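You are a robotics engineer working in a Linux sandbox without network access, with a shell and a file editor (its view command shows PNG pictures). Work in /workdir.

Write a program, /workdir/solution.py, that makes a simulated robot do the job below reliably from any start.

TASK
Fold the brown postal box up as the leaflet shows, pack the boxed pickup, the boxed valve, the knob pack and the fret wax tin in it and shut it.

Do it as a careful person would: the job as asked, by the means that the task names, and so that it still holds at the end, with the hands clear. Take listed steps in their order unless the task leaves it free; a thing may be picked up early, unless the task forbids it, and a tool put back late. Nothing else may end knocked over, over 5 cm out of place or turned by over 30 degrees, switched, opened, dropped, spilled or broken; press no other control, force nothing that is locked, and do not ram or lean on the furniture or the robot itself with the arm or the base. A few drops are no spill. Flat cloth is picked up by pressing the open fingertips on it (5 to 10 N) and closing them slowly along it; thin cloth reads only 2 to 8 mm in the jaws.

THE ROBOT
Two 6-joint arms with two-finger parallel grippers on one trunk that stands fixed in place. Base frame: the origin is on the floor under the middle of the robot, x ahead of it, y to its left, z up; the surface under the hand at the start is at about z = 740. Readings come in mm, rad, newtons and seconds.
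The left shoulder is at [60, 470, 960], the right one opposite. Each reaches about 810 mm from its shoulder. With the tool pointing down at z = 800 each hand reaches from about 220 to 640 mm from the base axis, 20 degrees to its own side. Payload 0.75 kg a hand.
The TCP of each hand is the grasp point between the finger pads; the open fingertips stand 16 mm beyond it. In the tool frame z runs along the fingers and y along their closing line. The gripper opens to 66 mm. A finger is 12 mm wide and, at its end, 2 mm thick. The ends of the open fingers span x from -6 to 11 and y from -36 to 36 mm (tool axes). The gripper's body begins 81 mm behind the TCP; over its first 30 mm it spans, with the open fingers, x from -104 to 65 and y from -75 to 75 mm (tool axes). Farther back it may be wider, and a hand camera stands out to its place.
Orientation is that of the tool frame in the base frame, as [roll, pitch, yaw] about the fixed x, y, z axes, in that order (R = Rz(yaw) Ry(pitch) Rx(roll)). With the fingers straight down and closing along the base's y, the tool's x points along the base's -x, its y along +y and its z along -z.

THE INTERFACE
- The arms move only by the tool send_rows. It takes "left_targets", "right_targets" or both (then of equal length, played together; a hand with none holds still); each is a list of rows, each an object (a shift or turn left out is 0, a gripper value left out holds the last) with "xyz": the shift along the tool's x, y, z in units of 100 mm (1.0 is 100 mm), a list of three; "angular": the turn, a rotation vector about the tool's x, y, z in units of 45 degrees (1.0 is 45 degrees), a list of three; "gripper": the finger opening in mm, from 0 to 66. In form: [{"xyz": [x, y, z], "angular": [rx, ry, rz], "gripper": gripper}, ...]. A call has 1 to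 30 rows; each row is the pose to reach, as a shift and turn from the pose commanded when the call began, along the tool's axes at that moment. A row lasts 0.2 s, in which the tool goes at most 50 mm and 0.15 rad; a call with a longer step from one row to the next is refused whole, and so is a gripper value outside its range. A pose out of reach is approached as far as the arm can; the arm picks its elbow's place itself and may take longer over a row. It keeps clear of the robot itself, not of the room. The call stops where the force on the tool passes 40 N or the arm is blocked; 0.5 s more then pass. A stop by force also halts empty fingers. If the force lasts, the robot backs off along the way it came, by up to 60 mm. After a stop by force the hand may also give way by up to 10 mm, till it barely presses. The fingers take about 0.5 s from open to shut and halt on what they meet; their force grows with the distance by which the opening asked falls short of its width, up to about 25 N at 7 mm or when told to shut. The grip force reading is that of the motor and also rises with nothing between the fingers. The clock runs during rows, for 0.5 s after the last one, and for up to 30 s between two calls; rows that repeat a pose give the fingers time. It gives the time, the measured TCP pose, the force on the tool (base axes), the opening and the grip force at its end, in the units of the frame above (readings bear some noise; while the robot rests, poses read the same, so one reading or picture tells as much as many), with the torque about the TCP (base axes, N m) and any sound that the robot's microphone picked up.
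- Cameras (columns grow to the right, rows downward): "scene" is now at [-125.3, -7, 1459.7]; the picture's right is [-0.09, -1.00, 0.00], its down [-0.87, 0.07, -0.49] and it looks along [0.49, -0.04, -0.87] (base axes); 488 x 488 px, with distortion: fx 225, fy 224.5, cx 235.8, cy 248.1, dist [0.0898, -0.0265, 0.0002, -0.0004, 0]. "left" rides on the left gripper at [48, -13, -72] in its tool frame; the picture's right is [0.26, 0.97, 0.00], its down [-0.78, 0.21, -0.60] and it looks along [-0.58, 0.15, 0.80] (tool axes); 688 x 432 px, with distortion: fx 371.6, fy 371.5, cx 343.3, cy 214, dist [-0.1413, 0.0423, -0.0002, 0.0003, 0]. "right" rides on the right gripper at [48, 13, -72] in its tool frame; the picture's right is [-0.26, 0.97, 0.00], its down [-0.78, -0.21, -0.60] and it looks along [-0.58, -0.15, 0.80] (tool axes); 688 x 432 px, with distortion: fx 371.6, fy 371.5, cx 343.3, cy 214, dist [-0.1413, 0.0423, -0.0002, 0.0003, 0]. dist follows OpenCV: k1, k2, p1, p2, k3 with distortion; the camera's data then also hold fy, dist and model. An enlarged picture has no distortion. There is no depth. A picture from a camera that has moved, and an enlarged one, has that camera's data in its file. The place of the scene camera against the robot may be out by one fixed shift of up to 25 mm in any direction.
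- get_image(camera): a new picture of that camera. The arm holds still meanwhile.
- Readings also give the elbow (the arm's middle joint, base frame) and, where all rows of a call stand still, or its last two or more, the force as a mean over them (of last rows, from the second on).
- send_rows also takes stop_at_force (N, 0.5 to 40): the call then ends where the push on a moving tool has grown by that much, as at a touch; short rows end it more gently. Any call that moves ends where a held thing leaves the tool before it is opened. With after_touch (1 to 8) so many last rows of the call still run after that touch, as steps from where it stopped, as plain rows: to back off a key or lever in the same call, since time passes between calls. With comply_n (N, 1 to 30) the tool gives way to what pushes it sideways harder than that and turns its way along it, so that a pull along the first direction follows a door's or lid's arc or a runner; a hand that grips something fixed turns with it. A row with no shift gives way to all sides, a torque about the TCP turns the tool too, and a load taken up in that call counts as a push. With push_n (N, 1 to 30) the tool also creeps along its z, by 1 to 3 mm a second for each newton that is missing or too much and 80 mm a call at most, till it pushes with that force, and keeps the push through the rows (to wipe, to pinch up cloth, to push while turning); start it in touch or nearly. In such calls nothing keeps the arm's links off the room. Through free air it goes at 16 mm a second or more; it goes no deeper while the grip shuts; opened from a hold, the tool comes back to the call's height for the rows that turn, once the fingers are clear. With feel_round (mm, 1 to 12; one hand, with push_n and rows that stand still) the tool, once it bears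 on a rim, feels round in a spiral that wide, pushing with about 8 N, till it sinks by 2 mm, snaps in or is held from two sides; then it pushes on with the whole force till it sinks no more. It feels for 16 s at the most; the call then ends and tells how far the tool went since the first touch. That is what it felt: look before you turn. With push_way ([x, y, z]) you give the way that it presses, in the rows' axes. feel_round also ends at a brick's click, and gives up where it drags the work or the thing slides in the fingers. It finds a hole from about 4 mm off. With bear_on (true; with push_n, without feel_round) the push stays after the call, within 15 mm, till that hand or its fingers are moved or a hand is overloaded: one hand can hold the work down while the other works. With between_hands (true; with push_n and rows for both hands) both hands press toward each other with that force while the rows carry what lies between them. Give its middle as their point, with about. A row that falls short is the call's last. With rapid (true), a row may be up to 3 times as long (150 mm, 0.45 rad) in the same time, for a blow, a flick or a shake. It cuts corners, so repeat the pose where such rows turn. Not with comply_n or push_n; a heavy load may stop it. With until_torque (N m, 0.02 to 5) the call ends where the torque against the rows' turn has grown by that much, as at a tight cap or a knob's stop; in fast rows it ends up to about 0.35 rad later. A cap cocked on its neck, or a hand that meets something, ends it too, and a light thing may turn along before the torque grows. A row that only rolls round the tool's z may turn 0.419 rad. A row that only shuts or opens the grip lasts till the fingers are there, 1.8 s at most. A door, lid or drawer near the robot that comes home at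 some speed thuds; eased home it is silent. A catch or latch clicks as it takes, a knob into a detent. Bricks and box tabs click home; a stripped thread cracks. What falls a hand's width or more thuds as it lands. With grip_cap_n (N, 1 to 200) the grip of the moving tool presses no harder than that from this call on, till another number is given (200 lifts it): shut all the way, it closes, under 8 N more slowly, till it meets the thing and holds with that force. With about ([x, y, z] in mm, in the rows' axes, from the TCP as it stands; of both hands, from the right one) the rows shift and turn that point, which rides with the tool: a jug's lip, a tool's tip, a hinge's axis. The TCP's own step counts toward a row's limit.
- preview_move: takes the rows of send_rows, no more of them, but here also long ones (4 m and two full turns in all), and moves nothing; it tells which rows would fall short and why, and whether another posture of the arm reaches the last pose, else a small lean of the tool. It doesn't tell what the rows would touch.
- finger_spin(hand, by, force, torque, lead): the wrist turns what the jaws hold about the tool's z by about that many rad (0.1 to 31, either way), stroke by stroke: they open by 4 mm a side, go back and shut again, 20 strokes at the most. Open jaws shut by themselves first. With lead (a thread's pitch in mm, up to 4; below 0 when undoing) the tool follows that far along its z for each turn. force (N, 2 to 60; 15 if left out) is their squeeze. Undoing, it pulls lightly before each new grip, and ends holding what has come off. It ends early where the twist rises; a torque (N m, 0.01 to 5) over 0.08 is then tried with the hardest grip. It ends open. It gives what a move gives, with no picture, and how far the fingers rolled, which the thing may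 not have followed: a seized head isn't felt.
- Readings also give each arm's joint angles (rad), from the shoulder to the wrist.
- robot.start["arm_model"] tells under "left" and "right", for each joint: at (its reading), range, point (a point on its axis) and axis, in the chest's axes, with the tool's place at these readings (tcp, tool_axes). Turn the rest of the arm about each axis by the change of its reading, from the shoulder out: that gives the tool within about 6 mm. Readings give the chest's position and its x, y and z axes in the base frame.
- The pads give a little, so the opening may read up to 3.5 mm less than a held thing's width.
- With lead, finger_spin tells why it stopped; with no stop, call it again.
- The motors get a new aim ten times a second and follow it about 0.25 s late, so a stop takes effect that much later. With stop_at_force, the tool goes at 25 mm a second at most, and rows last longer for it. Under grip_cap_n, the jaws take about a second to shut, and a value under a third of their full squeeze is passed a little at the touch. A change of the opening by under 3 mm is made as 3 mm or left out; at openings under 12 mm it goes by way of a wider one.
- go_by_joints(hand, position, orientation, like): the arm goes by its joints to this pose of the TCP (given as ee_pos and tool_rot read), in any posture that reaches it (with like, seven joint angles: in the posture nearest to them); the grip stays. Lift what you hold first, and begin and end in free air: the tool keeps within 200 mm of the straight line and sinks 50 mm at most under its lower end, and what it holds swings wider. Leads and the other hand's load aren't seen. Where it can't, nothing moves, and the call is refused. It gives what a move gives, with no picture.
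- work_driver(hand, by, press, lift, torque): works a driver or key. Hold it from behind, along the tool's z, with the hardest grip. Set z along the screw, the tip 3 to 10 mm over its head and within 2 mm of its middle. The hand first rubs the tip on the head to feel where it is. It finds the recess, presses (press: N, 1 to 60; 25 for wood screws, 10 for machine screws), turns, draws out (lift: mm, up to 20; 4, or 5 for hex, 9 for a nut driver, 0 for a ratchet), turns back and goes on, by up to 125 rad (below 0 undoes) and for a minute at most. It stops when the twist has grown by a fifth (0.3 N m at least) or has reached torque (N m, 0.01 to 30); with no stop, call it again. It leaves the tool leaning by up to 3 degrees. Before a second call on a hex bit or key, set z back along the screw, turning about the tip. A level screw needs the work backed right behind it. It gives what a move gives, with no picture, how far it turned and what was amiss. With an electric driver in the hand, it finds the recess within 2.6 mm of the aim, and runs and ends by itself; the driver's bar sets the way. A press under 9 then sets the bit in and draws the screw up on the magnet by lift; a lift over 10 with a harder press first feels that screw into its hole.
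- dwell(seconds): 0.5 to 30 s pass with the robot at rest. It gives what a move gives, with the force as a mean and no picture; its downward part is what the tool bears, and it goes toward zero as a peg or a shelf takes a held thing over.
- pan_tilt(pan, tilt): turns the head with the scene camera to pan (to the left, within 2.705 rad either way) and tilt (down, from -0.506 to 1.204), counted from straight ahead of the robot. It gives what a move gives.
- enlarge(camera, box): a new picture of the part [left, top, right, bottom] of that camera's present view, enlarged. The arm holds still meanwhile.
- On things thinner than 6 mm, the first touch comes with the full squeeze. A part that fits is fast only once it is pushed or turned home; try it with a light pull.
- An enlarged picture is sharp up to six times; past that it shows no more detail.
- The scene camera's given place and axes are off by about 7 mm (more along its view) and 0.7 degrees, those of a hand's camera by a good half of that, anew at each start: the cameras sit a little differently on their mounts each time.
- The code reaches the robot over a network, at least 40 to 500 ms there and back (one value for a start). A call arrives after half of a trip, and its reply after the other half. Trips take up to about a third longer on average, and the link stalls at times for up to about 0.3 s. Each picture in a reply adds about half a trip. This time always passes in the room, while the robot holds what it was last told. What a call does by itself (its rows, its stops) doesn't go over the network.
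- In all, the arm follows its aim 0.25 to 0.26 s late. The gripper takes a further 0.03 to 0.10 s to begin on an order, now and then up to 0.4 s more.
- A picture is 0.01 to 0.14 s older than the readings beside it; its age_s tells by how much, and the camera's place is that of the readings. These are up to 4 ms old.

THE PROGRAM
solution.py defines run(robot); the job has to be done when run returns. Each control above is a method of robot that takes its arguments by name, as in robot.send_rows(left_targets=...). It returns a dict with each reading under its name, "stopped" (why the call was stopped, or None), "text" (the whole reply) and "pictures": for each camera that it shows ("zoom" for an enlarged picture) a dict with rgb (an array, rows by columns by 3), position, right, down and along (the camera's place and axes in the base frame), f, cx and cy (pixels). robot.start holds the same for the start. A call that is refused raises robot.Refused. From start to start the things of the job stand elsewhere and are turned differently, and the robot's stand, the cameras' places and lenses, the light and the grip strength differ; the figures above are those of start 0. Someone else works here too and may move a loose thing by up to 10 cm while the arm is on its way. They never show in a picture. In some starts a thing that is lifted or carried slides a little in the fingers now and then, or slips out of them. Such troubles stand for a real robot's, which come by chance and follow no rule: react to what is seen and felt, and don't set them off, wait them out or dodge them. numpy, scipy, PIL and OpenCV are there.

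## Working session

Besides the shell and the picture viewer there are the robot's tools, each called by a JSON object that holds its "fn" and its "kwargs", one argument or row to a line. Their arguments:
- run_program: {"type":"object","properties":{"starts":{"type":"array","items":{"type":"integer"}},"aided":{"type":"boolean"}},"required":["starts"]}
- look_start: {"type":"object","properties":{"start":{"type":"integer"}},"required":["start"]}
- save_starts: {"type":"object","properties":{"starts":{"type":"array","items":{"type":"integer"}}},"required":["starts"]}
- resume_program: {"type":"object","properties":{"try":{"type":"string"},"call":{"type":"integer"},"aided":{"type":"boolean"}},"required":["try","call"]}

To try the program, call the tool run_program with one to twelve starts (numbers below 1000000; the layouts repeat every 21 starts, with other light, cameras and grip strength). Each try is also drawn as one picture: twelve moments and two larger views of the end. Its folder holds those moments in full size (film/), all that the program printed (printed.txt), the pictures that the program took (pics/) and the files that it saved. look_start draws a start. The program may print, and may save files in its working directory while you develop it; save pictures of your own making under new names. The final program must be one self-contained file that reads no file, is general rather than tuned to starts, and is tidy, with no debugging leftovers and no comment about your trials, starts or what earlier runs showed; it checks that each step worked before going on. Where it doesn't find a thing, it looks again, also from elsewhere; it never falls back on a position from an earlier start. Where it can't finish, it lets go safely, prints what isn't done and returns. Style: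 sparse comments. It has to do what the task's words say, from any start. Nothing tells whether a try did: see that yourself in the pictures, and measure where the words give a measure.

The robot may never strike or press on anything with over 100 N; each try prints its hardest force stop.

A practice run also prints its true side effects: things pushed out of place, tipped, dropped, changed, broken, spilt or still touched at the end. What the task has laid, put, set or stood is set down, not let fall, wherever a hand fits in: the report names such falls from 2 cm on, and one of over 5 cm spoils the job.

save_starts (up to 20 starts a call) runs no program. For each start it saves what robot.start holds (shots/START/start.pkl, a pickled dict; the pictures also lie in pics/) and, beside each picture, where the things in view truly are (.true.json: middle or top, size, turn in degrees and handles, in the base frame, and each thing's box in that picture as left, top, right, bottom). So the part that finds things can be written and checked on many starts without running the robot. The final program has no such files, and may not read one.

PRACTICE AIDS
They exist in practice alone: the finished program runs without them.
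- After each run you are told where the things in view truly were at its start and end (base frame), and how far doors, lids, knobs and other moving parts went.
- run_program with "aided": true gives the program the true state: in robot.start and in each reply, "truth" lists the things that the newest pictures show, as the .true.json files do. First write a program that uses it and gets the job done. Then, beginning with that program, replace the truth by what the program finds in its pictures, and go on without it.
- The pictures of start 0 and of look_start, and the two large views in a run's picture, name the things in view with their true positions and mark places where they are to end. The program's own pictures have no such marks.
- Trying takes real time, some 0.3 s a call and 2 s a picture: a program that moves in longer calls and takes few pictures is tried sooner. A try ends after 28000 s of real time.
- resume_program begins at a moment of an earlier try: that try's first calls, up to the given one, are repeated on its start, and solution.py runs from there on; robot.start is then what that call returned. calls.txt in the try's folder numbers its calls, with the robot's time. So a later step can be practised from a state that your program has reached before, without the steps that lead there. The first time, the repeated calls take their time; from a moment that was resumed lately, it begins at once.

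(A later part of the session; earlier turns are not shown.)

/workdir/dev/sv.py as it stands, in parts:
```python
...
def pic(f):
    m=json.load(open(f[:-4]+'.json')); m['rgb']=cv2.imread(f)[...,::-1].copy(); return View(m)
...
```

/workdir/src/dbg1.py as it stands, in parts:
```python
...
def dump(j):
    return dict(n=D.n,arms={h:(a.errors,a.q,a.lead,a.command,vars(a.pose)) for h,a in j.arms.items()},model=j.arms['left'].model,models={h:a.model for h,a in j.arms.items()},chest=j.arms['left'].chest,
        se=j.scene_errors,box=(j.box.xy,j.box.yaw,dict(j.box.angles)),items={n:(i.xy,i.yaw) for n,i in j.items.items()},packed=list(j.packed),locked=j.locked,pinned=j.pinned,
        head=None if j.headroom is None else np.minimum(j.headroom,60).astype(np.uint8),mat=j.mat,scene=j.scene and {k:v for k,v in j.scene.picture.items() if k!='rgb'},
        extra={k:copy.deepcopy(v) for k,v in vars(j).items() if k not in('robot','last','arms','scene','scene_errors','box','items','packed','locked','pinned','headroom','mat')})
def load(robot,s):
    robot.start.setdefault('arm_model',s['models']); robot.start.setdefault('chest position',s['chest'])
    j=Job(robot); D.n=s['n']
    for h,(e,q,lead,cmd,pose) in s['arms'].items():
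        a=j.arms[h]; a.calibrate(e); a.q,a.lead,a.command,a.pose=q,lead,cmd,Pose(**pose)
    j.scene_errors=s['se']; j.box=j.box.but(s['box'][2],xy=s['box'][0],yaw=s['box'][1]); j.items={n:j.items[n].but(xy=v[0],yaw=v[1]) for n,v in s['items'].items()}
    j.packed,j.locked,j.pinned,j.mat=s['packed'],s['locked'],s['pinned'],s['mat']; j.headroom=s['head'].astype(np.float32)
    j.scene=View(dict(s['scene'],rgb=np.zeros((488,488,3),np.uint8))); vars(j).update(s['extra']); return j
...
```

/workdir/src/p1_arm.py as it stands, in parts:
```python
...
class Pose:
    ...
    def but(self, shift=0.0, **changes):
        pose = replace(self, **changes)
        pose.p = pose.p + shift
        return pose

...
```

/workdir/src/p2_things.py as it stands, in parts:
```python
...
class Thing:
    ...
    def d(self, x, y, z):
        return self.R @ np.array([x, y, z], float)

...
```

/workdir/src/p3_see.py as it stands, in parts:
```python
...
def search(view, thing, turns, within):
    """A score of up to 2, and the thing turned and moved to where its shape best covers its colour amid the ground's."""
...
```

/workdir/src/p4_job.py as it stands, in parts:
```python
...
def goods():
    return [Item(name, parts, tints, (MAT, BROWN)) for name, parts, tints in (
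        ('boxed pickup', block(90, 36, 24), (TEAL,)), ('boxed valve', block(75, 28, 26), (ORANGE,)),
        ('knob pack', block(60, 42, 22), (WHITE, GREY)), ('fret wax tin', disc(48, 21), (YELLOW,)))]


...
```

```bash
cd /workdir; cat src/p5_fold.py; cat src/dbg1.py
```

```text
class Job(Packer):
    """The folds, in the leaflet's order."""

    def scoop(self, hand, panel, hinge, radius, tool, push, top):
        """Lift an edge that lies flat, `radius` from the point `hinge`, by pushing on it with the inside of an open finger."""
        other, way = self.pinned[0], self.box.parts[panel].way
        pin, firm = self.pose(other), self.pose(other).but(push=-18 * UP)

        def ray(angle):
            return out * cosd(angle) + UP * sind(angle)

        for tries in range(2 * TRIES):
            if self.box.spot(panel, {}, *(hinge + radius * np.array(way)), 0)[2] > TABLE + 8:
                return
            crease, out = self.box.p(*hinge, 0), self.box.d(*way, 0)
            start, edge = (one_finger(crease + r * out, tool(0), out, 60) for r in (radius + 6, radius))
            if not tries:
                self.reach(hand, start.but(8 * UP))
            self.move({hand: [start, start.but(push=-4 * UP), edge.but(push=-4 * UP), edge.but(push=-push * out - 4 * UP)],
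                       other: [pin, firm, firm, firm.but(push=firm.push + 0.8 * push * out)]}, step=3, hold=1)
            felt = crease + out * ((self.tip(hand) - crease) @ out - radius)
            self.move({hand: [start.but(p=felt + radius * ray(a), R=tool(max(0, a - 7)), push=2 * ray(a + 90) - push * ray(a))
                              for a in (3, 6, 10, *np.linspace(15, top, 7))]}, step=5, turn=0.06)
            high, loaded = self.pose(hand).slack(), self.opening(hand)
            self.move({hand: [high.but(p=felt + (radius + 3) * ray(top)), high.but(p=felt + (radius + 9) * ray(top - 5)),
                              start.but(p=felt + (radius + 12) * ray(top - 18)), start.but(p=crease + (radius + 9) * ray(8))],
                       other: pin}, step=8, turn=0.06)
            angle = self.see_box(doubts={panel: range(0, 60, 4)}).angles[panel]
            if loaded > self.opening(hand) + 0.9:
                self.box = self.box.but({panel: max(angle, 14)})
        raise Failed('the edge slips off the finger')

    def fold_side(self, sx):
        front, back = self.box.hands
        crease, (depth, y) = ('side', sx), (21.3, -10) if sx > 0 else (22.3, 15)
        doubts = {crease: range(0, 100, 8), **{('ear', sx, sy): range(-45, 1, 5) for sy in (-1, 1)}}
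        self.pin(back, -72 if sx > 0 else 58, y + 35)
        angle = self.inspect(front, doubts)[crease] if crease in self.box.angles else 0
        for _ in range(TRIES):
            self.scoop(front, crease, (sx * SIDE, y), 53, push=9, top=44, tool=lambda a: self.box.tool(
                180, *((24 + a / 5, 6 - 0.7 * a) if sx < 0 else (44 - 0.3 * a, 0.7 * a - 3))))
            box = self.box
            out, R = box.d(sx, 0, 0), box.tool(180, 18, 8) if sx < 0 else box.tool(180, 42, -3)

            def at(x, z):
                return one_finger(box.p(sx * (SIDE + x), -50, z), R, out, 60)

            def behind(a):
                return at(42 * cosd(a) + 1.5 * sind(a), 1.5 + 42 * sind(a) - 1.5 * cosd(a))

            way = [at(61, 10)] + [at(53 * cosd(a), 53 * sind(a) - 9.5) for a in (15, 25, 35, 45, 55, 65)] if angle < 65 else [at(38, 42)]
            self.reach(front, way[0], 70)
            self.move({front: way + [behind(a) for a in (80, 95, 110, 125, 137)]}, step=7, hold=1)
            over = 137
            for _ in range(6):
                over += np.clip(2 * (self.tip(front)[2] - TABLE - depth), -8, 10)
                self.move({front: behind(over)}, step=4, hold=12)
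            self.box = box.but({crease: 87, **{('ear', sx, sy): -17 for sy in (-1, 1)}})
            self.move({front: [behind(a) for a in (145, 125, 105, 85)] + [at(45, 42)]}, step=12, hold=1)
            angle = self.inspect(front, doubts)[crease]
            if angle > 85:
                return
            depth -= 1.2 * (angle > 65)
        raise Failed(f'a side stands at {angle:.0f} degrees')

    def fold_ear(self, sx, sy):
        hand, other = self.box.hands[::-sy]
        crease, over = ('ear', sx, sy), 152 if sy < 0 else 148
        doubts = {('side', sx): range(72, 92, 4), crease: range(-30, 100, 10)}
        self.place = TRAY_PLACE
        self.pin(other, 0, 58 if sy < 0 else -50)
        angle = self.inspect(hand, doubts)[crease] if self.box.angles[crease] > 0 else 0
        for _ in range(TRIES):
            box = self.box.but({('side', sx): 85})
            out, R = box.d(sx, 0, 0), box.tool(90 - 90 * sy, 25 if sx < 0 else 38)

            def touch(a, r, z, gap, side, off=0):
                return one_finger(box.spot(crease, {crease: a}, sx * (SIDE + z), sy * (EAR + r), -off), R, side * out, gap)

            if angle < 32:
                way = [touch(-25, 42, 16, 52, 1, 6)] + [touch(a, 42, 16, 48, 1) for a in (-10, 5, 20, 40, 60, 80, 100)]
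                self.reach(hand, way[0], 70)
                self.move({hand: way}, step=7, hold=1)
                self.move({hand: [touch(a, 42, 16, 48, 1) for a in (80, 60, 40)] + [touch(22, 46, 16, 56, 1)]}, step=12)
                self.box = self.box.but({crease: 48})
            way = [touch(a, 42, 18, 66, -1) for a in (40, 60, 80, 100, 120, 135, over)]
            wall = box.spot(('side', sx), {}, sx * (SIDE + 40), 0, 0)
            self.reach(hand, touch(12, 46, 18, 60, -1), 62)
            self.move({hand: way + [touch(over, 42, 18, (wall - way[-1].p) @ out, -1)]}, step=7, hold=1)
            self.wait(15)
            self.box = self.box.but({('side', sx): 80, crease: 88})
            self.move({hand: way[:1:-1] + [touch(70, 44, 20, 66, -1)]}, step=10)
            angle = self.inspect(hand, doubts)[crease]
            if angle > 62:
                self.box = self.box.but({crease: 88})
                return
        raise Failed(f'an ear stands at {angle:.0f} degrees')

    def nudge_sides(self):
        """Creases have some play; leave both sides at the upright end of it."""
        front, back = self.box.hands
        self.pin(front, 0, -50)
        for sx in (1, -1):
            R = self.box.tool(0, 25 if sx < 0 else 38)
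            way = [one_finger(self.box.p(sx * x, 30, 42), R, self.box.d(sx, 0, 0), 60) for x in (125, 106, 98, 112)]
            self.reach(back, way[0], 75)
            self.move({back: way[1:3]}, step=4, hold=1)
            self.move({back: way[3]})
            self.box = self.box.but({('side', sx): 88})

    def see_front(self):
        doubts = {'front': range(0, 95, 6), 'inner': range(0, 125, 10), 'top': range(0, 95, 10)}
        angles = self.inspect(self.box.hands[0], doubts, y=-130)
        return [angles[crease] for crease in doubts]

    def crease_inner_wall(self, angles):
        """Lift the front edge and break the inner wall's crease between the fingers, so that it rolls when it is pushed."""
        front, _ = self.box.hands
        self.scoop(front, 'inner', (0, -138), 55.4, lambda a: self.box.tool(-90, 5, min(a, 25) - 8), push=8, top=52)
        box = self.box
        out = box.d(0, -1, 0)

        def spot(wall, roll, r, z=0):
            return box.spot('inner', {'front': wall, 'top': 6, 'inner': roll - 6}, 0, -ROLL - r, z)

        def held(wall, roll, gap=0, r=36, push=0):
            R = box.tool(-90, 8, wall + roll - 90)
            return Pose(spot(wall, roll, r, 0 if gap else CARD / 2), R, gap, (2, np.sign(R[:, 1] @ out) * gap / 2, 16),
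                        -push * (out * cosd(wall + roll) + UP * sind(wall + roll)))

        if sum(angles) < 45:
            blade = one_finger(box.p(0, -200, 2), box.tool(-90, 0, -42), out, 60)
            self.reach(front, blade.but(box.d(0, -4, 12)), 40)
            self.move({front: [blade, blade.but(p=box.p(0, -186, 2))]}, step=5)
            lift = (3, 14, 47), (12, 18, 43), (25, 22, 42), (40, 28, 42), (55, 33, 42), (70, 36, 42), (82, 38, 42)
            self.box, taken = box.but({'front': 35}), held(84, 31)
            self.move({front: [blade.but(p=spot(*stage)) for stage in lift] + [held(84, 31, 50, 42), held(84, 31, 14)]}, step=8)
        else:
            taken = held(angles[0], sum(angles[1:]))
            self.reach(front, taken.but(-50 * taken.R[:, 2], grip=44), 130)
            self.move({front: taken.but(grip=44)}, step=8)
        self.move({front: taken}, hold=4)
        self.check_pinch(front)
        # Pressed onto the table, the strip between the two creases stays flat and the outer crease takes the bend.
        self.move({front: [held(60, 32), held(35, 36), held(15, 42), held(2, 50)]}, step=8)
        self.move({front: [held(0, roll, push=10) for roll in (52, 70, 90, 110)]}, step=5, hold=1)
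        self.probe()
        self.box = box.but(SPRUNG)
        self.wait(12)
        self.probe()
        self.move({front: [held(0, 108), held(15, 90), held(36, 72)]}, step=8)
        self.probe()
        self.move({front: self.pose(front).but(grip=30)}, hold=2)

    def check_pinch(self, hand):
        if not 0.7 < self.opening(hand) < 6:
            raise Failed('the card is not between the fingers')

    def roll_front(self):
        """Raise the front wall with one finger while the other rolls the inner wall over the ears."""
        front, _ = self.box.hands
        box = self.box
        inward = box.d(0, 1, 0)

        def under(wall):
            return one_finger(box.spot('front', {'front': wall}, 60, -FRONT - 50, 0), box.tool(-90, -9, -55), -inward, 45)

        def astride(wall, top, inner, tilt):
            p = box.spot('inner', {'front': wall, 'top': top, 'inner': inner}, 60, -177.4, 0)
            _, y, z = box.local(p)
            gap = ((y + FRONT) * sind(wall) + z * cosd(wall) + CARD / 2) / sind(wall + tilt)
            return one_finger(p, box.tool(-90, -9, -tilt), inward, gap)

        self.reach(front, under(25).but(-42 * inward))
        self.move({front: [under(a) for a in (25, 38, 50, 62, 74, 82, 87)]}, step=7, hold=1)
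        for stages in ([(87, 8, 62, 40), (87, 10, 82, 28)], [(87, 15, 105, 16), (87, 22, 122, 8), (88, 36, 126, 6), (89, 55, 118, 6)]):
            self.move({front: [astride(*stage) for stage in stages]}, step=6, hold=5)
            if self.opening(front) > self.pose(front).grip + 9 or np.linalg.norm(self.tip(front) - self.pose(front).p) > 20:
                raise Failed('the inner wall is caught')

    def seat_front(self):
        """Squeeze the double wall till its tabs stand over their slots, ease the grip and press them home from above."""
        front, back = self.box.hands
        self.box = self.box.but(TRAY)
        box = self.see_box()
        clamp = Pose(box.p(60, -78, 24), box.tool(-90, -9, -6), 0, (2, 0, 16))
        R = box.tool(-90, 0, 68)
        press = Pose(box.p(-47, -75, 56), R, 0, (2, -6.6 * np.sign(R[2, 1]), 6))
        self.heard.clear()
        self.move({front: clamp}, hold=6, grip_cap_n=18)
        self.move({back: self.rise(back, 73) + [press.but(box.d(0, 55, 52)), press.but(22 * UP)]})
        for squeeze, force in TRIES * [(18, 0), (18, 12), (5, 18), (5, 22), (5, 26), (5, 30)]:
            if self.heard.count('click') >= 2:
                break
            self.move({front: clamp}, hold=2, grip_cap_n=squeeze)
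            self.move({back: press.but(push=-force * UP) if force else press.but(7 * UP)}, step=4, hold=12)
        self.move({back: [press.but(2 * UP), press.but(32 * UP)]}, hold=2)
        self.move({front: clamp.but(grip=60)}, hold=3, grip_cap_n=200)
        self.move({back: press.but(box.d(0, 80, 62))})
        self.park(back)

    def fold_front(self):
        self.pin(self.box.hands[1], 0, 60)
        angles = self.see_front() if 'inner' in self.box.angles else [0, 0, 0]
        if angles[0] < 75 and sum(angles[1:]) < 55:
            self.crease_inner_wall(angles)
            self.see_front()
        self.roll_front()
        self.seat_front()
        if self.see_front()[0] < 84 or 'click' not in self.heard:
            raise Failed('the tabs have not clicked home')
        self.box, self.locked = self.box.but(TRAY), tuple(TRAY)

    def see_lid(self, *wings):
        doubts = {'back': range(0, 95, 5), 'lid': range(0, 30, 5), **dict.fromkeys(('flap', *wings), range(0, 100, 10))}
        return self.see_box(doubts=doubts).angles

    def raise_back(self):
        front, back = self.box.hands
        if 'flap' not in self.box.angles:
            self.clear_way()
        elif self.see_lid()['back'] > 25:
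            return
        self.pin(front, 0, -10, tilt=-20)
        self.scoop(back, 'flap', (0, FLAP), 44.6, lambda a: self.box.tool(-90, 5, 8 - min(a, 25)), push=7, top=52)
        box = self.box
        out = box.d(0, 1, 0)

        def lift(wall, lid, r, tilt):
            p = box.spot('flap', {'back': wall, 'lid': lid, 'flap': 15}, 0, FLAP + r, 0)
            return one_finger(p, box.tool(-90, 0, tilt), out, 60)

        blade = one_finger(box.p(0, 338, 2), box.tool(-90, 0, 42), out, 60)
        self.reach(back, blade.but(box.d(0, 4, 12)), 40)
        self.move({back: [blade, blade.but(p=box.p(0, 320, 2))]}, step=5)
        self.box = box.but({'back': 43, 'lid': 5})
        self.move({back: [lift(*stage) for stage in ((2, 2, 27, 42), (8, 6, 20, 42), (20, 10, 12, 42), (35, 12, 5, 40),
                                                     (50, 13, 0, 36), (65, 14, 0, 30), (80, 15, 0, 24), (90, 17, 0, 20))]}, step=10)
        self.wait(8)
        self.move({back: [lift(75, 12, 0, 26), lift(55, 8, 0, 36), lift(38, 4, 10, 42)]}, step=15)
        self.move({back: self.pose(back).but(box.d(0, 55, 60))})
        if self.see_lid()['back'] < 25:
            raise Failed('the back wall has not come up')

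    def fold_wing(self, sx):
        """Take a wing's end between the fingers and roll it over, in the air."""
        front, back = self.box.hands
        self.pin(front, 0, -10, tilt=-20)
        crease, slant, work = ('wing', sx), *((17, 45) if sx > 0 else (11, 42))
        angle = self.see_lid(crease)[crease]
        if angle > 78:
            return
        box, rest = self.box, self.box.angles['back']

        def held(wall, wing, gap=0, away=0, slant=slant):
            R, t = box.but({'back': wall, crease: wing}).placed()[crease]
            axes = tool_axes(R @ (-sx * sind(slant), -cosd(slant), 0), R @ (-cosd(slant), sx * sind(slant), 0))
            return pinch(R @ (sx * 128, 258 + away, CARD / 2) + t, axes, gap)

        self.move({back: [held(rest, angle, 56, 100, 0), held(rest, angle, 56, 40)]})
        self.move({back: held(rest, angle, 56)}, step=8)
        self.move({back: held(rest, angle)}, hold=4)
        self.check_pinch(back)
        self.move({back: [held(work, a) for a in np.linspace(angle, 147, 9)]}, step=8, turn=0.12, hold=1)
        self.wait(15)
        self.box = box.but({crease: 87})
        self.move({back: [held(work, a) for a in (130, 110, 92)] + [held(rest, 92)]}, step=8, turn=0.12)
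        self.move({back: [held(rest, 92, 24, away) for away in (0, 0, 40, 100)]}, step=12)
        if self.see_lid(crease)[crease] < 75:
            raise Failed('a wing has sprung back')

    def fold_flap(self):
        """Take the flap between the fingers and fold it while laying the lid back, which opens the box for packing."""
        front, back = self.box.hands
        self.pin(front, 0, -10, tilt=-20)
        if self.see_lid()['flap'] < 40:
            self.raise_back()
        box = self.box
        now = np.array([box.angles[crease] for crease in ('back', 'lid', 'flap')])

        def held(angles, gap=0, r=36):
            p = box.spot('flap', dict(zip(('back', 'lid', 'flap'), angles)), -15, FLAP + r)
            return pinch(p, box.tool(-90, 0, 90 - sum(angles)), gap)

        self.move({back: held(now, 50, 75)})
        self.move({back: held(now, 50)}, step=8)
        self.move({back: held(now)}, hold=4)
        self.check_pinch(back)
        self.move({back: [held(angles) for angles in np.linspace(now, (0, 0, 131), 5)[1:]]}, step=10, hold=1)
        self.wait(15)
        self.box = box.but({'back': 0, 'lid': 0, 'flap': 78})
        self.move({back: [held((0, 0, a)) for a in (115, 98, 82)] + [held((0, 0, 82), 24, r) for r in (36, 36, 110)]}, step=10)
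        if self.inspect(back, {'flap': range(0, 120, 10)}, y=300)['flap'] < 65:
            raise Failed('the flap has sprung back')
        self.locked += 'flap', ('wing', -1), ('wing', 1)

    def shut(self):
        front, back = self.box.hands
        if self.box.angles['back'] > 10 and self.lid_gap() < 8:
            return
        self.pin(front, -55, -78, z=56, tilt=-56, force=12)
        box, pin = self.box, self.pose(front)
        out, flap = box.d(0, 1, 0), box.angles['flap']

        def held(wall, gap=0, r=36):
            p = box.spot('flap', {'back': wall, 'lid': 0}, 0, FLAP + r)
            return pinch(p, box.tool(-90, 0, 90 - flap - wall), gap)

        def push(wall, lid, r=138, tilt=45, off=0):
            return one_finger(box.spot('lid', {'back': wall, 'lid': lid}, 8, LID + r, -off), box.tool(-90, 0, tilt), out, 66)

        def tuck(y, z):
            return Pose(box.p(-45, y, z), pin.R, 0, (2, 2 * np.sign(pin.R[2, 1]), 16))

        if box.angles['back'] < 10:
            self.reach(back, held(0, 40, 70))
            self.move({back: held(0, 40)}, step=8)
            self.move({back: held(0)}, hold=4)
            self.check_pinch(back)
            self.move({back: [held(wall) for wall in (12, 25, 37, 48)]}, step=12, hold=6)
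            self.box = box.but({'back': 18})
            self.move({back: [held(34), held(18), held(18, 30), held(18, 30), held(18, 30, 80)]}, step=12)
        blade = push(0, 0, 195, off=-6)
        self.reach(back, blade, 136)
        self.move({back: push(0, 0, 135, off=-6)}, step=8)
        self.box = box.but({'back': 55, 'lid': 25})
        self.move({back: [push(*stage) for stage in ((10, 0, 135), (25, 3, 135), (40, 5), (55, 7), (70, 10), (82, 13), (90, 18),
                                                     (91, 28), (91, 38), (91, 48), (91, 56))]}, step=10, hold=1)
        self.move({front: [pin.slack(), pin.slack(box.d(0, -3, 4)), tuck(-105, 78)]}, step=8)
        self.pinned = None
        for lid, y, z in ((66, -92, 88), (67, -78, 86), (68, -66, 83), (73, -66, 74), (78, -68, 65)):
            self.move({front: tuck(y, z), back: push(91, lid, tilt=42)}, step=4, hold=1)
        self.move({front: [tuck(-85, 67), tuck(-130, 80)]}, step=8)
        self.move({back: push(91, 85, tilt=39)}, step=8, hold=1)
        self.box = box.but({'back': 89, 'lid': 92, 'flap': 88, ('wing', -1): 88, ('wing', 1): 88})
        for force in (3, 6):
            self.move({back: push(91, 90, tilt=39).but(push=-force * UP)}, step=3, hold=3)
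        self.wait(15)
        self.move({back: [push(90, lid, tilt=39) for lid in (86, 78, 65)]}, step=4, hold=3)
        self.aside()
        self.wait(10)
        if self.lid_gap() > 8:
            raise Failed('the lid has come up again')

    def lid_gap(self):
        angles = self.see_box(doubts={'lid': range(0, 100, 5), 'back': range(0, 95, 5)}).angles
        return 180 - angles['back'] - angles['lid']

    def steps(self):
        signs = (1, -1)
        return [('find the box and calibrate', self.prepare),
                ('make room', self.clear_way),
                *[('fold a side up', partial(self.fold_side, sx)) for sx in signs],
                *[('fold an ear in', partial(self.fold_ear, -sx * sy, sy)) for sy in (-1, 1) for sx in signs],
                ('set the sides upright', self.nudge_sides),
                ('roll the front wall over', self.fold_front),
                ('raise the back wall', self.raise_back),
                *[('fold a wing in', partial(self.fold_wing, sx)) for sx in signs],
                ('fold the flap in', self.fold_flap),
                *[(f'pack the {name}', partial(self.pack, name)) for name in self.items],
                ('shut the lid', self.shut)]

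    def attempt(self, name, step):
        for _ in range(TRIES):
            try:
                step()
                return True
            except Failed as trouble:
                print(f'{name}: {trouble}')
            try:
                self.withdraw()
            except Failed as trouble:
                print(f'drawing back: {trouble}')
        return False


def run(robot):
    job = Job(robot)
    steps = job.steps()
    for done, (name, step) in enumerate(steps):
        if not job.attempt(name, step):
            print('Not done:', ', '.join(name for name, _ in steps[done:]))
            return
    print('The box is folded, packed and shut.')
# ---- debug layer
import sys,pickle,lzma,base64,time,traceback
np.set_printoptions(precision=1,suppress=True,linewidth=190)
class D: n=0; log=open('log.txt','w'); snaps={}; pics=0; T={}
def say(*a):
    print(D.n,*a,file=D.log); D.log.flush()
def where(depth=2,k=2):
    f=sys._getframe(depth); names=[]
    while f and len(names)<k and f.f_code.co_name not in('<module>','attempt','run'):
        if f.f_code.co_name[0] not in '_<': names.append(f'{f.f_code.co_name}:{f.f_lineno}')
        f=f.f_back
    return '<'.join(names)
def _call(s,name,f=Rig.call,**kw):
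    try: r=f(s,name,**kw)
    except Failed as e: say('REFUSED',name,e); raise
    D.n+=1
    if name in('get_image','enlarge'): D.T=truth(r)
    if r.get('stopped'): say('STOPPED',r['stopped'],where(2,4))
    h=re.findall('heard:.*',r['text'])
    if h: say('HEARD',h,where(2,4))
    return r
Rig.call=_call
def _move(s,ways,f=Rig.move,**kw):
    f(s,ways,**kw); o=[]
    for h in ways:
        e=(s.tip(h)-s.pose(h).p)@s.box.R
        if s.pose(h).p[2]<TABLE+200 or np.linalg.norm(e)>6: o.append(f"{h[0]} {s.box.local(s.pose(h).p).round()} e{e} g{s.opening(h):.1f}/{s.pose(h).grip:.0f} F{(np.array(s.last[h+'_ft_force'])@s.box.R).round()}")
    if o: say('  m',where(),*o)
Rig.move=_move
def angs(a,o=None): return ' '.join(f"{nm(k)}={v:.0f}"+(f"({o[k]:.0f})" if o and k in o and abs(o[k]-v)>1.5 else '') for k,v in a.items() if k not in D.job.locked)
_fit=fit
def fit(views,*a,**k): D.views=views; return _fit(views,*a,**k)
def _see(s,expected=None,doubts=None,hand=None,f=Bench.see_box):
    b0=s.box.but(expected); b=f(s,expected,doubts,hand); t=true_box(D.T) if 'brown postal box' in D.T else None
    if doubts and t:
        st=lambda b:(b.xy,b.yaw,dict(b.angles))
        pickle.dump(dict(where=where(2,3),before=st(b0),after=st(b),true=st(t),doubts=doubts,locked=s.locked,
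            views=[(cv2.imencode('.png',v.picture['rgb'])[1],{k:x for k,x in v.picture.items() if k!='rgb'},v.camera) for v in D.views]),open(f'see_{D.n:03d}.pkl','wb'))
    extra={k:v for k,v in t.angles.items() if k not in b.angles and abs(v)>4} if t else {}
    say('SEE',where(),b.xy,f'{np.degrees(b.yaw):.1f}',f'err{b.xy-t.xy} {np.degrees((b.yaw-t.yaw+np.pi)%(2*np.pi)-np.pi):.1f}' if t else '',angs(b.angles,t.angles if t else None),('| '+angs(extra)) if extra else '')
    return b
Bench.see_box=_see
def _find(s,view,name,within=900,f=Packer.find):
    i=f(s,view,name,within); t=D.T.get(name)
    say('FIND',where(),name,None if i is None else f'{i.xy} {np.degrees(i.yaw)%180:.0f}',f"true {np.array(t['centre'])} {t['yaw']%180:.0f}" if t else '')
    return i
Packer.find=_find
def _probe(s):
    s.overlook(np.vstack(s.box.corners())); t=true_box(D.T); say('PROBE',where(),' '.join(f'{nm(k)}={v:.1f}' for k,v in t.angles.items() if abs(v)>2),[(round(s.last[h+'_grasp_force'],1),round(s.opening(h),1)) for h in HANDS])
Bench.probe=_probe
def _inhand(s,hand,name):
    v=s.look(hand); t=D.T.get(name); i=s.items[name]
    pickle.dump(dict(name=name,item=(i.xy,i.yaw),true=t,pose=vars(s.pose(hand)),views=[(cv2.imencode('.png',v.picture['rgb'])[1],{k:x for k,x in v.picture.items() if k!='rgb'},v.camera)]),open(f'hand_{D.n:03d}.pkl','wb'))
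Bench.inhand=_inhand
def dump(j):
    return dict(n=D.n,arms={h:(a.errors,a.q,a.lead,a.command,vars(a.pose)) for h,a in j.arms.items()},model=j.arms['left'].model,models={h:a.model for h,a in j.arms.items()},chest=j.arms['left'].chest,
        se=j.scene_errors,box=(j.box.xy,j.box.yaw,dict(j.box.angles)),items={n:(i.xy,i.yaw) for n,i in j.items.items()},packed=list(j.packed),locked=j.locked,pinned=j.pinned,
        head=None if j.headroom is None else np.minimum(j.headroom,60).astype(np.uint8),mat=j.mat,scene=j.scene and {k:v for k,v in j.scene.picture.items() if k!='rgb'},
        extra={k:copy.deepcopy(v) for k,v in vars(j).items() if k not in('robot','last','arms','scene','scene_errors','box','items','packed','locked','pinned','headroom','mat')})
def load(robot,s):
    robot.start.setdefault('arm_model',s['models']); robot.start.setdefault('chest position',s['chest'])
    j=Job(robot); D.n=s['n']
    for h,(e,q,lead,cmd,pose) in s['arms'].items():
        a=j.arms[h]; a.calibrate(e); a.q,a.lead,a.command,a.pose=q,lead,cmd,Pose(**pose)
    j.scene_errors=s['se']; j.box=j.box.but(s['box'][2],xy=s['box'][0],yaw=s['box'][1]); j.items={n:j.items[n].but(xy=v[0],yaw=v[1]) for n,v in s['items'].items()}
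    j.packed,j.locked,j.pinned,j.mat=s['packed'],s['locked'],s['pinned'],s['mat']; j.headroom=s['head'].astype(np.float32)
    j.scene=View(dict(s['scene'],rgb=np.zeros((488,488,3),np.uint8))); vars(j).update(s['extra']); return j
def run(robot):
    j=D.job=load(robot,pickle.loads(lzma.decompress(base64.b64decode(RES)))) if RES else Job(robot); steps=j.steps()
    for k,(name,step) in enumerate(steps):
        if k<FIRST: continue
        D.snaps[k]=lzma.compress(pickle.dumps(dump(j))); pickle.dump(D.snaps,open('snaps.pkl','wb'))
        if k>LAST: break
        say('==== STEP',k,name,f"t={j.last['t']:.0f} cpu={time.process_time():.0f}")
        def logged(step=step):
            try: step()
            except Failed as e: say('FAILED',e,'|',' '.join(f'{x.name}:{x.lineno}' for x in traceback.extract_tb(e.__traceback__)[1:] if x.name[0]!='_')); raise
        if not j.attempt(name,logged): print('GAVE UP at',k,name); break
    else: print('ALL DONE')
    say('END',f"t={j.last['t']:.0f}")
    if LAST<18 or TRIES_END: j.overlook(np.vstack(j.box.corners())+0); say('truth',angs(true_box(D.T).angles) if 'brown postal box' in D.T else '')
```

```bash
cd /workdir; cat dev/sv.py; cat dev/mk.py; cat dev/ed.py; cat src/dbg0.py; ls shots | tr '\n' ' '; ls dev | tr '\n' ' '; cat dev/sum.py
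```

```text
"""helpers for see_*.pkl"""
import sys,pickle,glob
exec(''.join(open(f).read() for f in sorted(glob.glob('/workdir/src/p[0-9]*.py')))); exec(open('/workdir/src/dbg0.py').read())
np.set_printoptions(precision=1,suppress=True,linewidth=190)
B0=Box('postal box',blank(),(BROWN,),(MAT,WHITE))
def loadsee(f):
    d=pickle.load(open(f,'rb')); vs=[]
    for png,meta,cam in d['views']:
        v=View(dict(meta,rgb=cv2.imdecode(png,1))); v.camera=cam; vs.append(v)
    d['views']=vs
    for k in('before','after','true'): d[k]=B0.but(d[k][2],xy=d[k][0],yaw=d[k][1])
    d['good']=d['true'].but(xy=d['after'].xy,yaw=d['after'].yaw)
    return d
PAL=np.array([(60,90,140),(170,120,70),(128,128,128),(255,255,0),(255,128,0),(0,200,200),(255,255,255),(0,0,0),(255,0,255)],np.uint8)
def draw(v,box=None,gain=1.0):
    im=np.clip(v.picture['rgb']*gain,0,255).astype(np.uint8).copy()
    if box is not None:
        for c in box.corners():
            n=len(c)//2; px=v.project(c[n:],v.camera)
            cv2.polylines(im,[(px*16).astype(np.int32)],True,(255,0,0),1,cv2.LINE_AA,4)
    return im
def show(rows,h=430):
    R=[np.hstack([cv2.resize(i,(int(i.shape[1]*h/i.shape[0]),h),interpolation=cv2.INTER_AREA) for i in r]) for r in rows]; w=max(r.shape[1] for r in R)
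    cv2.imwrite('/workdir/pics/m.png',np.vstack([np.pad(r,((0,0),(0,w-r.shape[1]),(0,0))) for r in R])[...,::-1])
def resee(d,doubts=None,expected=None):
    j=Job.__new__(Job); j.box=d['before']; j.pinned=True; j.locked=d['locked']; j.overlook=lambda p:d['views'][0]; j.look=lambda h:d['views'][1]
    return j.see_box(expected,doubts or d['doubts'],'left' if len(d['views'])>1 else None)
import json,lzma
def pic(f):
    m=json.load(open(f[:-4]+'.json')); m['rgb']=cv2.imread(f)[...,::-1].copy(); return View(m)
def snap(run,k): return pickle.loads(lzma.decompress(pickle.load(open(f'/workdir/runs/{run}/snaps.pkl','rb'))[k]))
"""mk.py [final] | mk.py LAST [run step]: build solution.py"""
import sys,glob,pickle,lzma,base64
src=''.join(open(f).read() for f in sorted(glob.glob('/workdir/src/p[0-9]*.py')))
a=sys.argv[1:]
if a and a[0]!='final':
    res,first=None,0
    if len(a)>1:
        first=int(a[2]); z=pickle.load(open(glob.glob(f'/workdir/runs/{a[1]}*/snaps.pkl')[0],'rb'))[first]; res=base64.b64encode(z); print('call',pickle.loads(lzma.decompress(z))['n'])
    src+=open('/workdir/src/dbg0.py').read()+open('/workdir/src/dbg1.py').read()+f'FIRST={first}; LAST={a[0]}; TRIES_END=True\nRES={res!r}\n'
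    import os
    if os.path.exists('/workdir/src/exp.py'): src+=open('/workdir/src/exp.py').read()
open('/workdir/solution.py','w').write(src); compile(src,'s','exec')
P={k:f'/workdir/src/{v}.py' for k,v in {1:'p1_arm',2:'p2_things',3:'p3_see',4:'p4_job',5:'p5_fold','d':'dbg1'}.items()}
def sub(k,a,b):
    f=P[k]; s=open(f).read(); assert s.count(a)==1,(f,a,s.count(a)); open(f,'w').write(s.replace(a,b))
def between(k,a,b,new):
    f=P[k]; s=open(f).read(); i=s.index(a); j=s.index(b,i); open(f,'w').write(s[:i]+new+s[j:])
SHORT={'left side':'Ls','right side':'Rs','left front ear':'Lfe','right front ear':'Rfe','left back ear':'Lbe','right back ear':'Rbe','front wall':'fw','wall top':'wt','inner wall':'iw','back wall':'bw','lid':'lid','left lid wing':'Lw','right lid wing':'Rw','lid flap':'fl'}
def truth(r): return {t['name'].replace('brown postal box ',''):t for t in r.get('truth',[])}
def true_box(th):
    b=th['brown postal box']; loc={'left side':(-96.6,0),'right side':(96.6,0),'front wall':(0,-81.6),'back wall':(0,81.7)}
    if all(abs(th[k]['now'])<2 for k in('back wall','lid') if k in th): loc.update({'lid':(0,134.7),'lid flap':(0,287.5),'left lid wing':(-91.8,211.4),'right lid wing':(91.8,211.4)})
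    A=np.array([(0,0)]+[v for k,v in loc.items() if k in th]); Z=np.array([b['centre'][:2]]+[th[k]['pivot'][:2] for k in loc if k in th])
    a,z=(A-A.mean(0))@[1,1j],(Z-Z.mean(0))@[1,1j]; yaw=np.angle((z*a.conj()).sum()) if len(A)>1 else np.radians(b['yaw']); s=1 if np.cos(yaw)>0 else -1
    names={'front wall':'front','wall top':'top','inner wall':'inner','back wall':'back','lid':'lid','lid flap':'flap'}
    for n,sx in (('left',-s),('right',s)): names.update({n+' side':('side',sx),n+' lid wing':('wing',sx),n+' front ear':('ear',sx,-1),n+' back ear':('ear',sx,1)})
    return Box('box',blank(),(BROWN,),(MAT,),Z.mean(0)-rot([0,0,yaw])[:2,:2]@A.mean(0),yaw,{v:th[k]['now'] for k,v in names.items() if k in th})
def nm(k): return k if isinstance(k,str) else k[0][0]+''.join('-+'[s>0] for s in k[1:])
0 1 10 11 12 13 14 15 16 17 18 19 2 21 22 23 24 25 26 27 28 29 3 30 31 32 33 34 35 36 37 38 39 4 40 5 6 7 8 9 RES.py a10.py a11.py a12.py a13.py a3.py a4.py a5.py a6.py a7.py a8.py a9.py aid.py b.sh c1.py cal.pkl cals.py choose.py choose2.py clear.py clear2.py collect.py core.py d1.py d2.py d3.py d4.py d5.py e1.py e2.py e3.py e4.py e5.py e6.py e7.py e8.py ed.py f0.py f1.py f2.py f3.py f4.py fake.py fake2.py g1.py g2.py geo.py k1.py kin.py lib.py lib0.py mk.py mont.py obs.pkl outline.py rect.py res.py rig2.py stubs.py sum.py sv.py t1.py t2.py t3.py t4.py t5.py t6.py top.py """sum.py RUN: one line per step that matters"""
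import sys,glob,re
for d in sorted(glob.glob(f'/workdir/runs/{sys.argv[1]}_*')):
    L=open(d+'/log.txt').read().split('\n'); print('##',d.split('/')[-1]); k=None; out=[]; last=''
    for l in L:
        m=re.match(r'(\d+) ==== STEP (\d+)',l)
        if m or ' END ' in l:
            if k is not None and 2<=k<=13 or k==18:
                key={2:'s\\+',3:'s-',4:'e\\+-',5:'e--',6:'e-\\+',7:'e\\+\\+',8:'zz',9:'s\\+|s-|front|top',10:'back|lid',11:'w\\+',12:'w-',13:'flap|w\\+|w-',18:'back|lid|flap'}[k]
                out.append(' '.join(re.findall(rf'(?<= )(?:{key})=\S+',last.split('|')[0]))+(f' x{sc}' if sc>1 else '')+(f' D{dr}' if dr else ''))
            if m: k=int(m[2]); sc=dr=0
        if ' SEE ' in l: last=l
        if re.search(r'  m scoop:\d+<.* r .* l |  m scoop:\d+<.* l .* r ',l): sc+=0.5
        if re.search(r'SEE drag',l): dr+=1
        if re.search('FAILED|STOPPED|REFUSED|thud',l): print('  ',k,l[:230])
    print('  ','; '.join(o for o in out if o),L[-3][:30] if len(L)>3 else '')
```

```bash
cd /workdir; ls runs/050_start39 | head -50 | tr '\n' ' '; ls runs/050_start39/pics | wc -l; ls runs/050_start39/pics | tail -30 | tr '\n' ' '; grep -n "FIND" runs/050_start39/log.txt | head -20; du -sh runs; df -h /workdir | tail -1
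```

```text
calls.txt film film.png hand_062.pkl log.txt pics printed.txt snaps.pkl solution.py 448
532_zoom.json 532_zoom.png 535_left.json 535_left.png 539_zoom.json 539_zoom.png 540_zoom.json 540_zoom.png 543_left.json 543_left.png 546_zoom.json 546_zoom.png 547_zoom.json 547_zoom.png 550_left.json 550_left.png 553_zoom.json 553_zoom.png 554_zoom.json 554_zoom.png 557_left.json 557_left.png 560_zoom.json 560_zoom.png 561_zoom.json 561_zoom.png 564_left.json 564_left.png 567_zoom.json 567_zoom.png 21:55 FIND clear_way:1064<logged:1571 boxed pickup [ 566.9 -384.4] 30 true [ 563. -388.  752.] 29
22:55 FIND clear_way:1064<logged:1571 boxed valve [ 401.7 -361.8] 63 true [ 399. -364.  753.] 64
23:55 FIND clear_way:1064<logged:1571 knob pack [604.1 243.3] 115 true [602. 240. 751.] 116
24:55 FIND clear_way:1064<logged:1571 fret wax tin [456.8 381.2] 0 true [454. 378. 750.] 112
26:58 FIND aim_at:966<carry:982 boxed valve [ 400.7 -361.8] 64 true [ 399. -364.  753.] 64
40:74 FIND clear_way:1064<logged:1571 boxed pickup [ 567.  -384.3] 30 true [ 563. -388.  752.] 29
41:74 FIND clear_way:1064<logged:1571 boxed valve [ 403.1 -376.5] 30 true [ 400. -379.  753.] 30
42:74 FIND clear_way:1064<logged:1571 knob pack [604.2 242.6] 115 true [602. 240. 751.] 116
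43:74 FIND clear_way:1064<logged:1571 fret wax tin [456.7 381.3] 0 true [454. 378. 750.] 112
45:77 FIND aim_at:966<carry:982 fret wax tin None true [454. 378. 750.] 112
48:81 FIND clear_way:1064<logged:1571 boxed pickup [ 567.1 -384.5] 30 true [ 563. -388.  752.] 29
49:81 FIND clear_way:1064<logged:1571 boxed valve [ 403.2 -376.5] 29 true [ 400. -379.  753.] 30
50:81 FIND clear_way:1064<logged:1571 knob pack [604.5 241.8] 116 true [602. 240. 751.] 116
51:81 FIND clear_way:1064<logged:1571 fret wax tin [457.  381.2] 0 true [454. 378. 750.] 112
53:84 FIND aim_at:966<carry:982 fret wax tin None true [454. 378. 750.] 112
56:88 FIND clear_way:1064<logged:1571 boxed pickup [ 567.3 -384.4] 30 true [ 563. -388.  752.] 29
57:88 FIND clear_way:1064<logged:1571 boxed valve [ 403.2 -376.6] 29 true [ 400. -379.  753.] 30
58:88 FIND clear_way:1064<logged:1571 knob pack [603.8 243.1] 116 true [602. 240. 751.] 116
59:88 FIND clear_way:1064<logged:1571 fret wax tin [457.1 381.2] 0 true [454. 378. 750.] 112
61:91 FIND aim_at:966<carry:982 fret wax tin None true [454. 378. 750.] 112
2.2G	runs
/dev/vda        252G  3.9G   78G   5% /
```

```bash
cd /workdir; ls shots/5 shots/5/pics; python3 - <<'E'
import json
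t=json.load(open('/workdir/shots/5/pics/000_left.true.json'))
print(type(t)); 
L=t if isinstance(t,list) else t.get('things',t)
for x in L: print(str(x)[:250])
E
ls runs/050_start39/pics | grep -c true
```

```text
shots/5:
pics
start.pkl

shots/5/pics:
000_left.json
000_left.png
000_left.true.json
000_right.json
000_right.png
000_right.true.json
000_scene.json
000_scene.png
000_scene.true.json
<class 'dict'>
{'name': 'brown postal box', 'centre': [444.0, -43.0, 741.0], 'size': [193.0, 163.0, 3.0], 'yaw': 29.0, 'tilt': 0, 'foot_top_z': [740.0, 743.0], 'box': [1, -20, 249, 183]}
{'name': 'boxed pickup', 'centre': [383.0, -380.0, 752.0], 'size': [90.0, 36.0, 24.0], 'yaw': -9.0, 'tilt': 0, 'foot_top_z': [740.0, 764.0]}
{'name': 'brown postal box inside', 'top': [443.0, -42.0, 743.0], 'size': [166.0, 126.0], 'yaw': 29.0}
{'name': 'boxed valve', 'centre': [557.0, -446.0, 753.0], 'size': [75.0, 28.0, 26.0], 'yaw': -97.0, 'tilt': 0, 'foot_top_z': [740.0, 766.0]}
{'name': 'knob pack', 'centre': [526.0, 279.0, 751.0], 'size': [60.0, 42.0, 22.0], 'yaw': -14.0, 'tilt': 0, 'foot_top_z': [740.0, 762.0], 'box': [382, 210, 442, 268]}
{'name': 'fret wax tin', 'centre': [525.0, 382.0, 750.0], 'size': [48.0, 48.0, 21.0], 'yaw': 53.0, 'tilt': 0, 'foot_top_z': [740.0, 761.0]}
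{'name': 'brown postal box lid', 'centre': [340.0, 141.0, 741.0], 'moves': 'turns', 'axis': [0.87, 0.49, 0.0], 'pivot': [378.0, 74.0, 741.0], 'now': -0.0, 'shut_open': [90.0, 0.0], 'box': [221, -20, 439, 155]}
{'name': 'brown postal box lid flap', 'centre': [292.0, 226.0, 741.0], 'handles': [[285.0, 239.0, 741.0]], 'moves': 'turns', 'axis': [0.87, 0.49, 0.0], 'pivot': [303.0, 207.0, 741.0], 'now': 0.0, 'shut_open': [90.0, 0.0], 'box': [419, -20, 483, 117]}
{'name': 'brown postal box left lid wing', 'centre': [241.0, 88.0, 741.0], 'handles': [[220.0, 91.0, 741.0]], 'moves': 'turns', 'axis': [-0.49, 0.87, 0.0], 'pivot': [260.0, 96.0, 741.0], 'now': 0.0, 'shut_open': [90.0, 0.0]}
{'name': 'brown postal box back wall', 'centre': [391.0, 51.0, 741.0], 'moves': 'turns', 'axis': [0.87, 0.49, 0.0], 'pivot': [404.0, 28.0, 741.0], 'now': -0.0, 'shut_open': [90.0, 0.0], 'box': [155, -21, 294, 170]}
{'name': 'brown postal box right lid wing', 'centre': [437.0, 199.0, 741.0], 'handles': [[445.0, 218.0, 741.0]], 'moves': 'turns', 'axis': [0.49, -0.87, 0.0], 'pivot': [421.0, 186.0, 741.0], 'now': 0.0, 'shut_open': [90.0, 0.0], 'box': [295, 122, 432
{'name': 'brown postal box left back ear', 'centre': [284.0, -10.0, 741.0], 'handles': [[282.0, 15.0, 741.0]], 'moves': 'turns', 'axis': [0.87, 0.49, 0.0], 'pivot': [298.0, -36.0, 741.0], 'now': 0.0, 'shut_open': [90.0, 0.0]}
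{'name': 'brown postal box left side', 'centre': [337.0, -104.0, 741.0], 'moves': 'turns', 'axis': [-0.49, 0.87, 0.0], 'pivot': [360.0, -91.0, 741.0], 'now': 0.0, 'shut_open': [90.0, 0.0], 'box': [-6, -12, 115, 32]}
{'name': 'brown postal box left front ear', 'centre': [390.0, -197.0, 741.0], 'handles': [[410.0, -212.0, 741.0]], 'moves': 'turns', 'axis': [-0.87, -0.49, 0.0], 'pivot': [375.0, -172.0, 741.0], 'now': -0.0, 'shut_open': [90.0, 0.0], 'box': [-6, 11, 
{'name': 'brown postal box right back ear', 'centre': [499.0, 111.0, 741.0], 'handles': [[484.0, 129.0, 741.0]], 'moves': 'turns', 'axis': [0.87, 0.49, 0.0], 'pivot': [514.0, 86.0, 741.0], 'now': 0.0, 'shut_open': [90.0, 0.0], 'box': [242, 158, 306, 
{'name': 'brown postal box front wall', 'centre': [498.0, -138.0, 741.0], 'moves': 'turns', 'axis': [-0.87, -0.49, 0.0], 'pivot': [484.0, -114.0, 741.0], 'now': -0.0, 'shut_open': [90.0, 0.0], 'box': [-10, 27, 86, 151]}
0
```

```bash
cd /workdir/dev; cat > items_ds.py <<'E'
from sv import *
import re,os
ds=[]
IT={i.name:i for i in goods()}
for run in sorted(glob.glob('/workdir/runs/04[4-9]_*')+glob.glob('/workdir/runs/05*')):
    if not os.path.exists(run+'/log.txt'): continue
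    seen={}
    for l in open(run+'/log.txt'):
        m=re.match(r'(\d+) FIND (\w+)\S* (boxed pickup|boxed valve|knob pack|fret wax tin) (.*) true \[(.*)\] (\d+)',l)
        if not m: continue
        n=int(m[1]); name=m[3]; c=np.array(m[5].split(),float); yaw=int(m[6])
        f=[x for k in (n,n-1) for x in glob.glob(f'{run}/pics/{k:03d}_*.png') if ('zoom' in x)==(m[2]!='aim_at')]
        if not f: continue
        key=(name,m[2]=='aim_at',tuple((c/30).round()))
        if key in seen: continue
        seen[key]=1
        if m[2]!='aim_at' and m[2]=='clear_way': f=glob.glob(f'{run}/pics/{n-1:03d}_zoom.png')
        if f: ds.append((f[0],name,c,yaw,m[2]))
for s in sorted(glob.glob('/workdir/shots/*')):
    for cam in('left','right'):
        t=json.load(open(f'{s}/pics/000_{cam}.true.json')); L=t if isinstance(t,list) else t.get('things',t)
        for x in L:
            if x['name'] in IT and 'box' in x and min(x['box'][:2])>15 and x['box'][2]<673 and x['box'][3]<417: ds.append((f'{s}/pics/000_{cam}.png',x['name'],np.array(x['centre']),x['yaw'],'start'))
pickle.dump(ds,open('items_ds.pkl','wb')); print(len(ds))
import collections; print(collections.Counter((d[1],d[4]) for d in ds))
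E
python3 items_ds.py
cat > items_ev.py <<'E'
from sv import *
import collections
IT={i.name:i for i in goods()}
ds=pickle.load(open('items_ds.pkl','rb')); R=collections.defaultdict(list)
for f,name,c,yaw,kind in ds:
    v=pic(f); it=IT[name].but(xy=c[:2],yaw=0 if IT[name].is_round else np.radians(yaw))
    s,got=search(v,it,(0,) if it.is_round else (-8,0,8),36)
    R[name,'hand' if 'zoom' not in f else 'scene'].append((round(s,2),f[9:].replace('/pics','')))
for k in sorted(R):
    r=sorted(R[k]); print(k,len(r),'med',r[len(r)//2][0],*[f'{a} {b[4:-4]}' for a,b in r[:4]],sep=' | ')
E
time python3 items_ev.py
```

```text
199
Counter({('knob pack', 'start'): 37, ('boxed pickup', 'start'): 29, ('boxed valve', 'start'): 28, ('fret wax tin', 'start'): 27, ('knob pack', 'aim_at'): 15, ('boxed pickup', 'clear_way'): 9, ('boxed valve', 'clear_way'): 9, ('knob pack', 'clear_way'): 9, ('fret wax tin', 'clear_way'): 9, ('knob pack', 'find_anywhere'): 8, ('boxed pickup', 'find_anywhere'): 5, ('fret wax tin', 'aim_at'): 4, ('fret wax tin', 'find_anywhere'): 3, ('boxed pickup', 'aim_at'): 3, ('boxed valve', 'aim_at'): 3, ('boxed valve', 'find_anywhere'): 1})
('boxed pickup', 'hand') | 32 | med | 1.49 | 0.35 s/37/000_right | 0.43 s/14/000_right | 0.54 s/36/000_right | 0.57 s/18/000_right
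('boxed pickup', 'scene') | 14 | med | 0.36 | 0.0 /050_start28/418_zoom | 0.15 /050_start28/438_zoom | 0.18 /050_start39/094_zoom | 0.22 /048_start33/342_zoom
('boxed valve', 'hand') | 31 | med | 1.24 | 0.33 s/33/000_right | 0.44 s/5/000_right | 0.55 s/27/000_right | 0.56 s/6/000_right
('boxed valve', 'scene') | 10 | med | 0.16 | 0.0 /048_start32/418_zoom | 0.0 /048_start33/342_zoom | 0.0 /050_start39/094_zoom | 0.15 /050_start26/106_zoom
('fret wax tin', 'hand') | 31 | med | 1.38 | 0.0 /047_start25/057_right | 0.0 /048_start25/057_right | 0.0 /050_start37/678_right | 0.07 /050_start39/097_left
('fret wax tin', 'scene') | 12 | med | 0.57 | 0.0 /048_start25/165_zoom | 0.05 /047_start23/591_zoom | 0.06 /050_start37/693_zoom | 0.27 /048_start33/342_zoom
('knob pack', 'hand') | 52 | med | 1.51 | 0.0 /047_start22/058_right | 0.0 /047_start22/419_left | 0.0 /047_start23/057_right | 0.0 /047_start26/057_right
('knob pack', 'scene') | 17 | med | 0.78 | 0.0 /047_start23/072_zoom | 0.0 /047_start23/571_zoom | 0.0 /048_start32/072_zoom | 0.0 /048_start33/449_zoom
real	0m22.183s
user	0m21.732s
sys	0m0.233s
```

```bash
cd /workdir; ls runs/050_start39/pics | grep png | sed -n 22,50p | tr '\n' ' '; echo; sed -n 50,84p runs/050_start39/calls.txt | cut -c1-100; ls runs/047_start25/pics | grep png | sed -n 22,36p | tr '\n' ' '; grep -n FIND runs/047_start25/log.txt | head -6
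```

```text
054_right.png 057_right.png 059_right.png 062_right.png 064_right.png 067_zoom.png 068_zoom.png 069_zoom.png 070_zoom.png 071_zoom.png 075_right.png 080_right.png 084_zoom.png 093_zoom.png 094_zoom.png 097_left.png 101_zoom.png 102_zoom.png 105_left.png 109_zoom.png 110_zoom.png 113_left.png 117_zoom.png 118_zoom.png 121_left.png 125_zoom.png 126_zoom.png 129_left.png 133_zoom.png 
50 114.6 s send_rows
51 114.6 s enlarge
52 115.1 s enlarge
53 119.3 s enlarge
54 119.5 s enlarge
55 119.7 s enlarge
56 121.7 s send_rows
57 124.5 s send_rows
58 124.6 s get_image
59 126.1 s send_rows
60 127.5 s send_rows
61 129.2 s send_rows
62 129.3 s get_image
63 130.3 s send_rows
64 131.3 s send_rows
65 133.1 s send_rows
66 133.2 s enlarge
67 134.3 s send_rows
68 136.3 s send_rows
69 137.6 s send_rows
70 139.8 s send_rows
71 140.8 s send_rows
72 143.6 s send_rows
73 143.6 s enlarge
74 143.8 s enlarge
75 146.2 s send_rows
76 149.6 s send_rows
77 149.7 s get_image
78 150.6 s send_rows
79 153.8 s send_rows
80 153.9 s enlarge
81 154.1 s enlarge
82 156.7 s send_rows
83 160.1 s send_rows
84 160.1 s get_image
054_right.png 057_right.png 059_right.png 062_right.png 064_right.png 067_zoom.png 068_zoom.png 069_zoom.png 070_zoom.png 071_zoom.png 075_left.png 084_zoom.png 092_zoom.png 093_zoom.png 097_zoom.png 20:55 FIND clear_way:1041<logged:1518 boxed pickup [ 416.9 -387.9] 164 true [ 406. -391.  752.] 162
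21:55 FIND clear_way:1041<logged:1518 boxed valve [ 564. -314.] 7 true [ 554. -317.  753.] 7
22:55 FIND clear_way:1041<logged:1518 knob pack [566.1 336.7] 119 true [558. 336. 751.] 116
23:55 FIND clear_way:1041<logged:1518 fret wax tin [283.8 219.8] 0 true [275. 217. 750.] 46
25:58 FIND aim_at:947<carry:963 fret wax tin [282.6 218. ] 0 true [275. 217. 750.] 46
39:73 FIND clear_way:1041<logged:1518 boxed pickup [ 416.8 -387.8] 164 true [ 406. -391.  752.] 162
```

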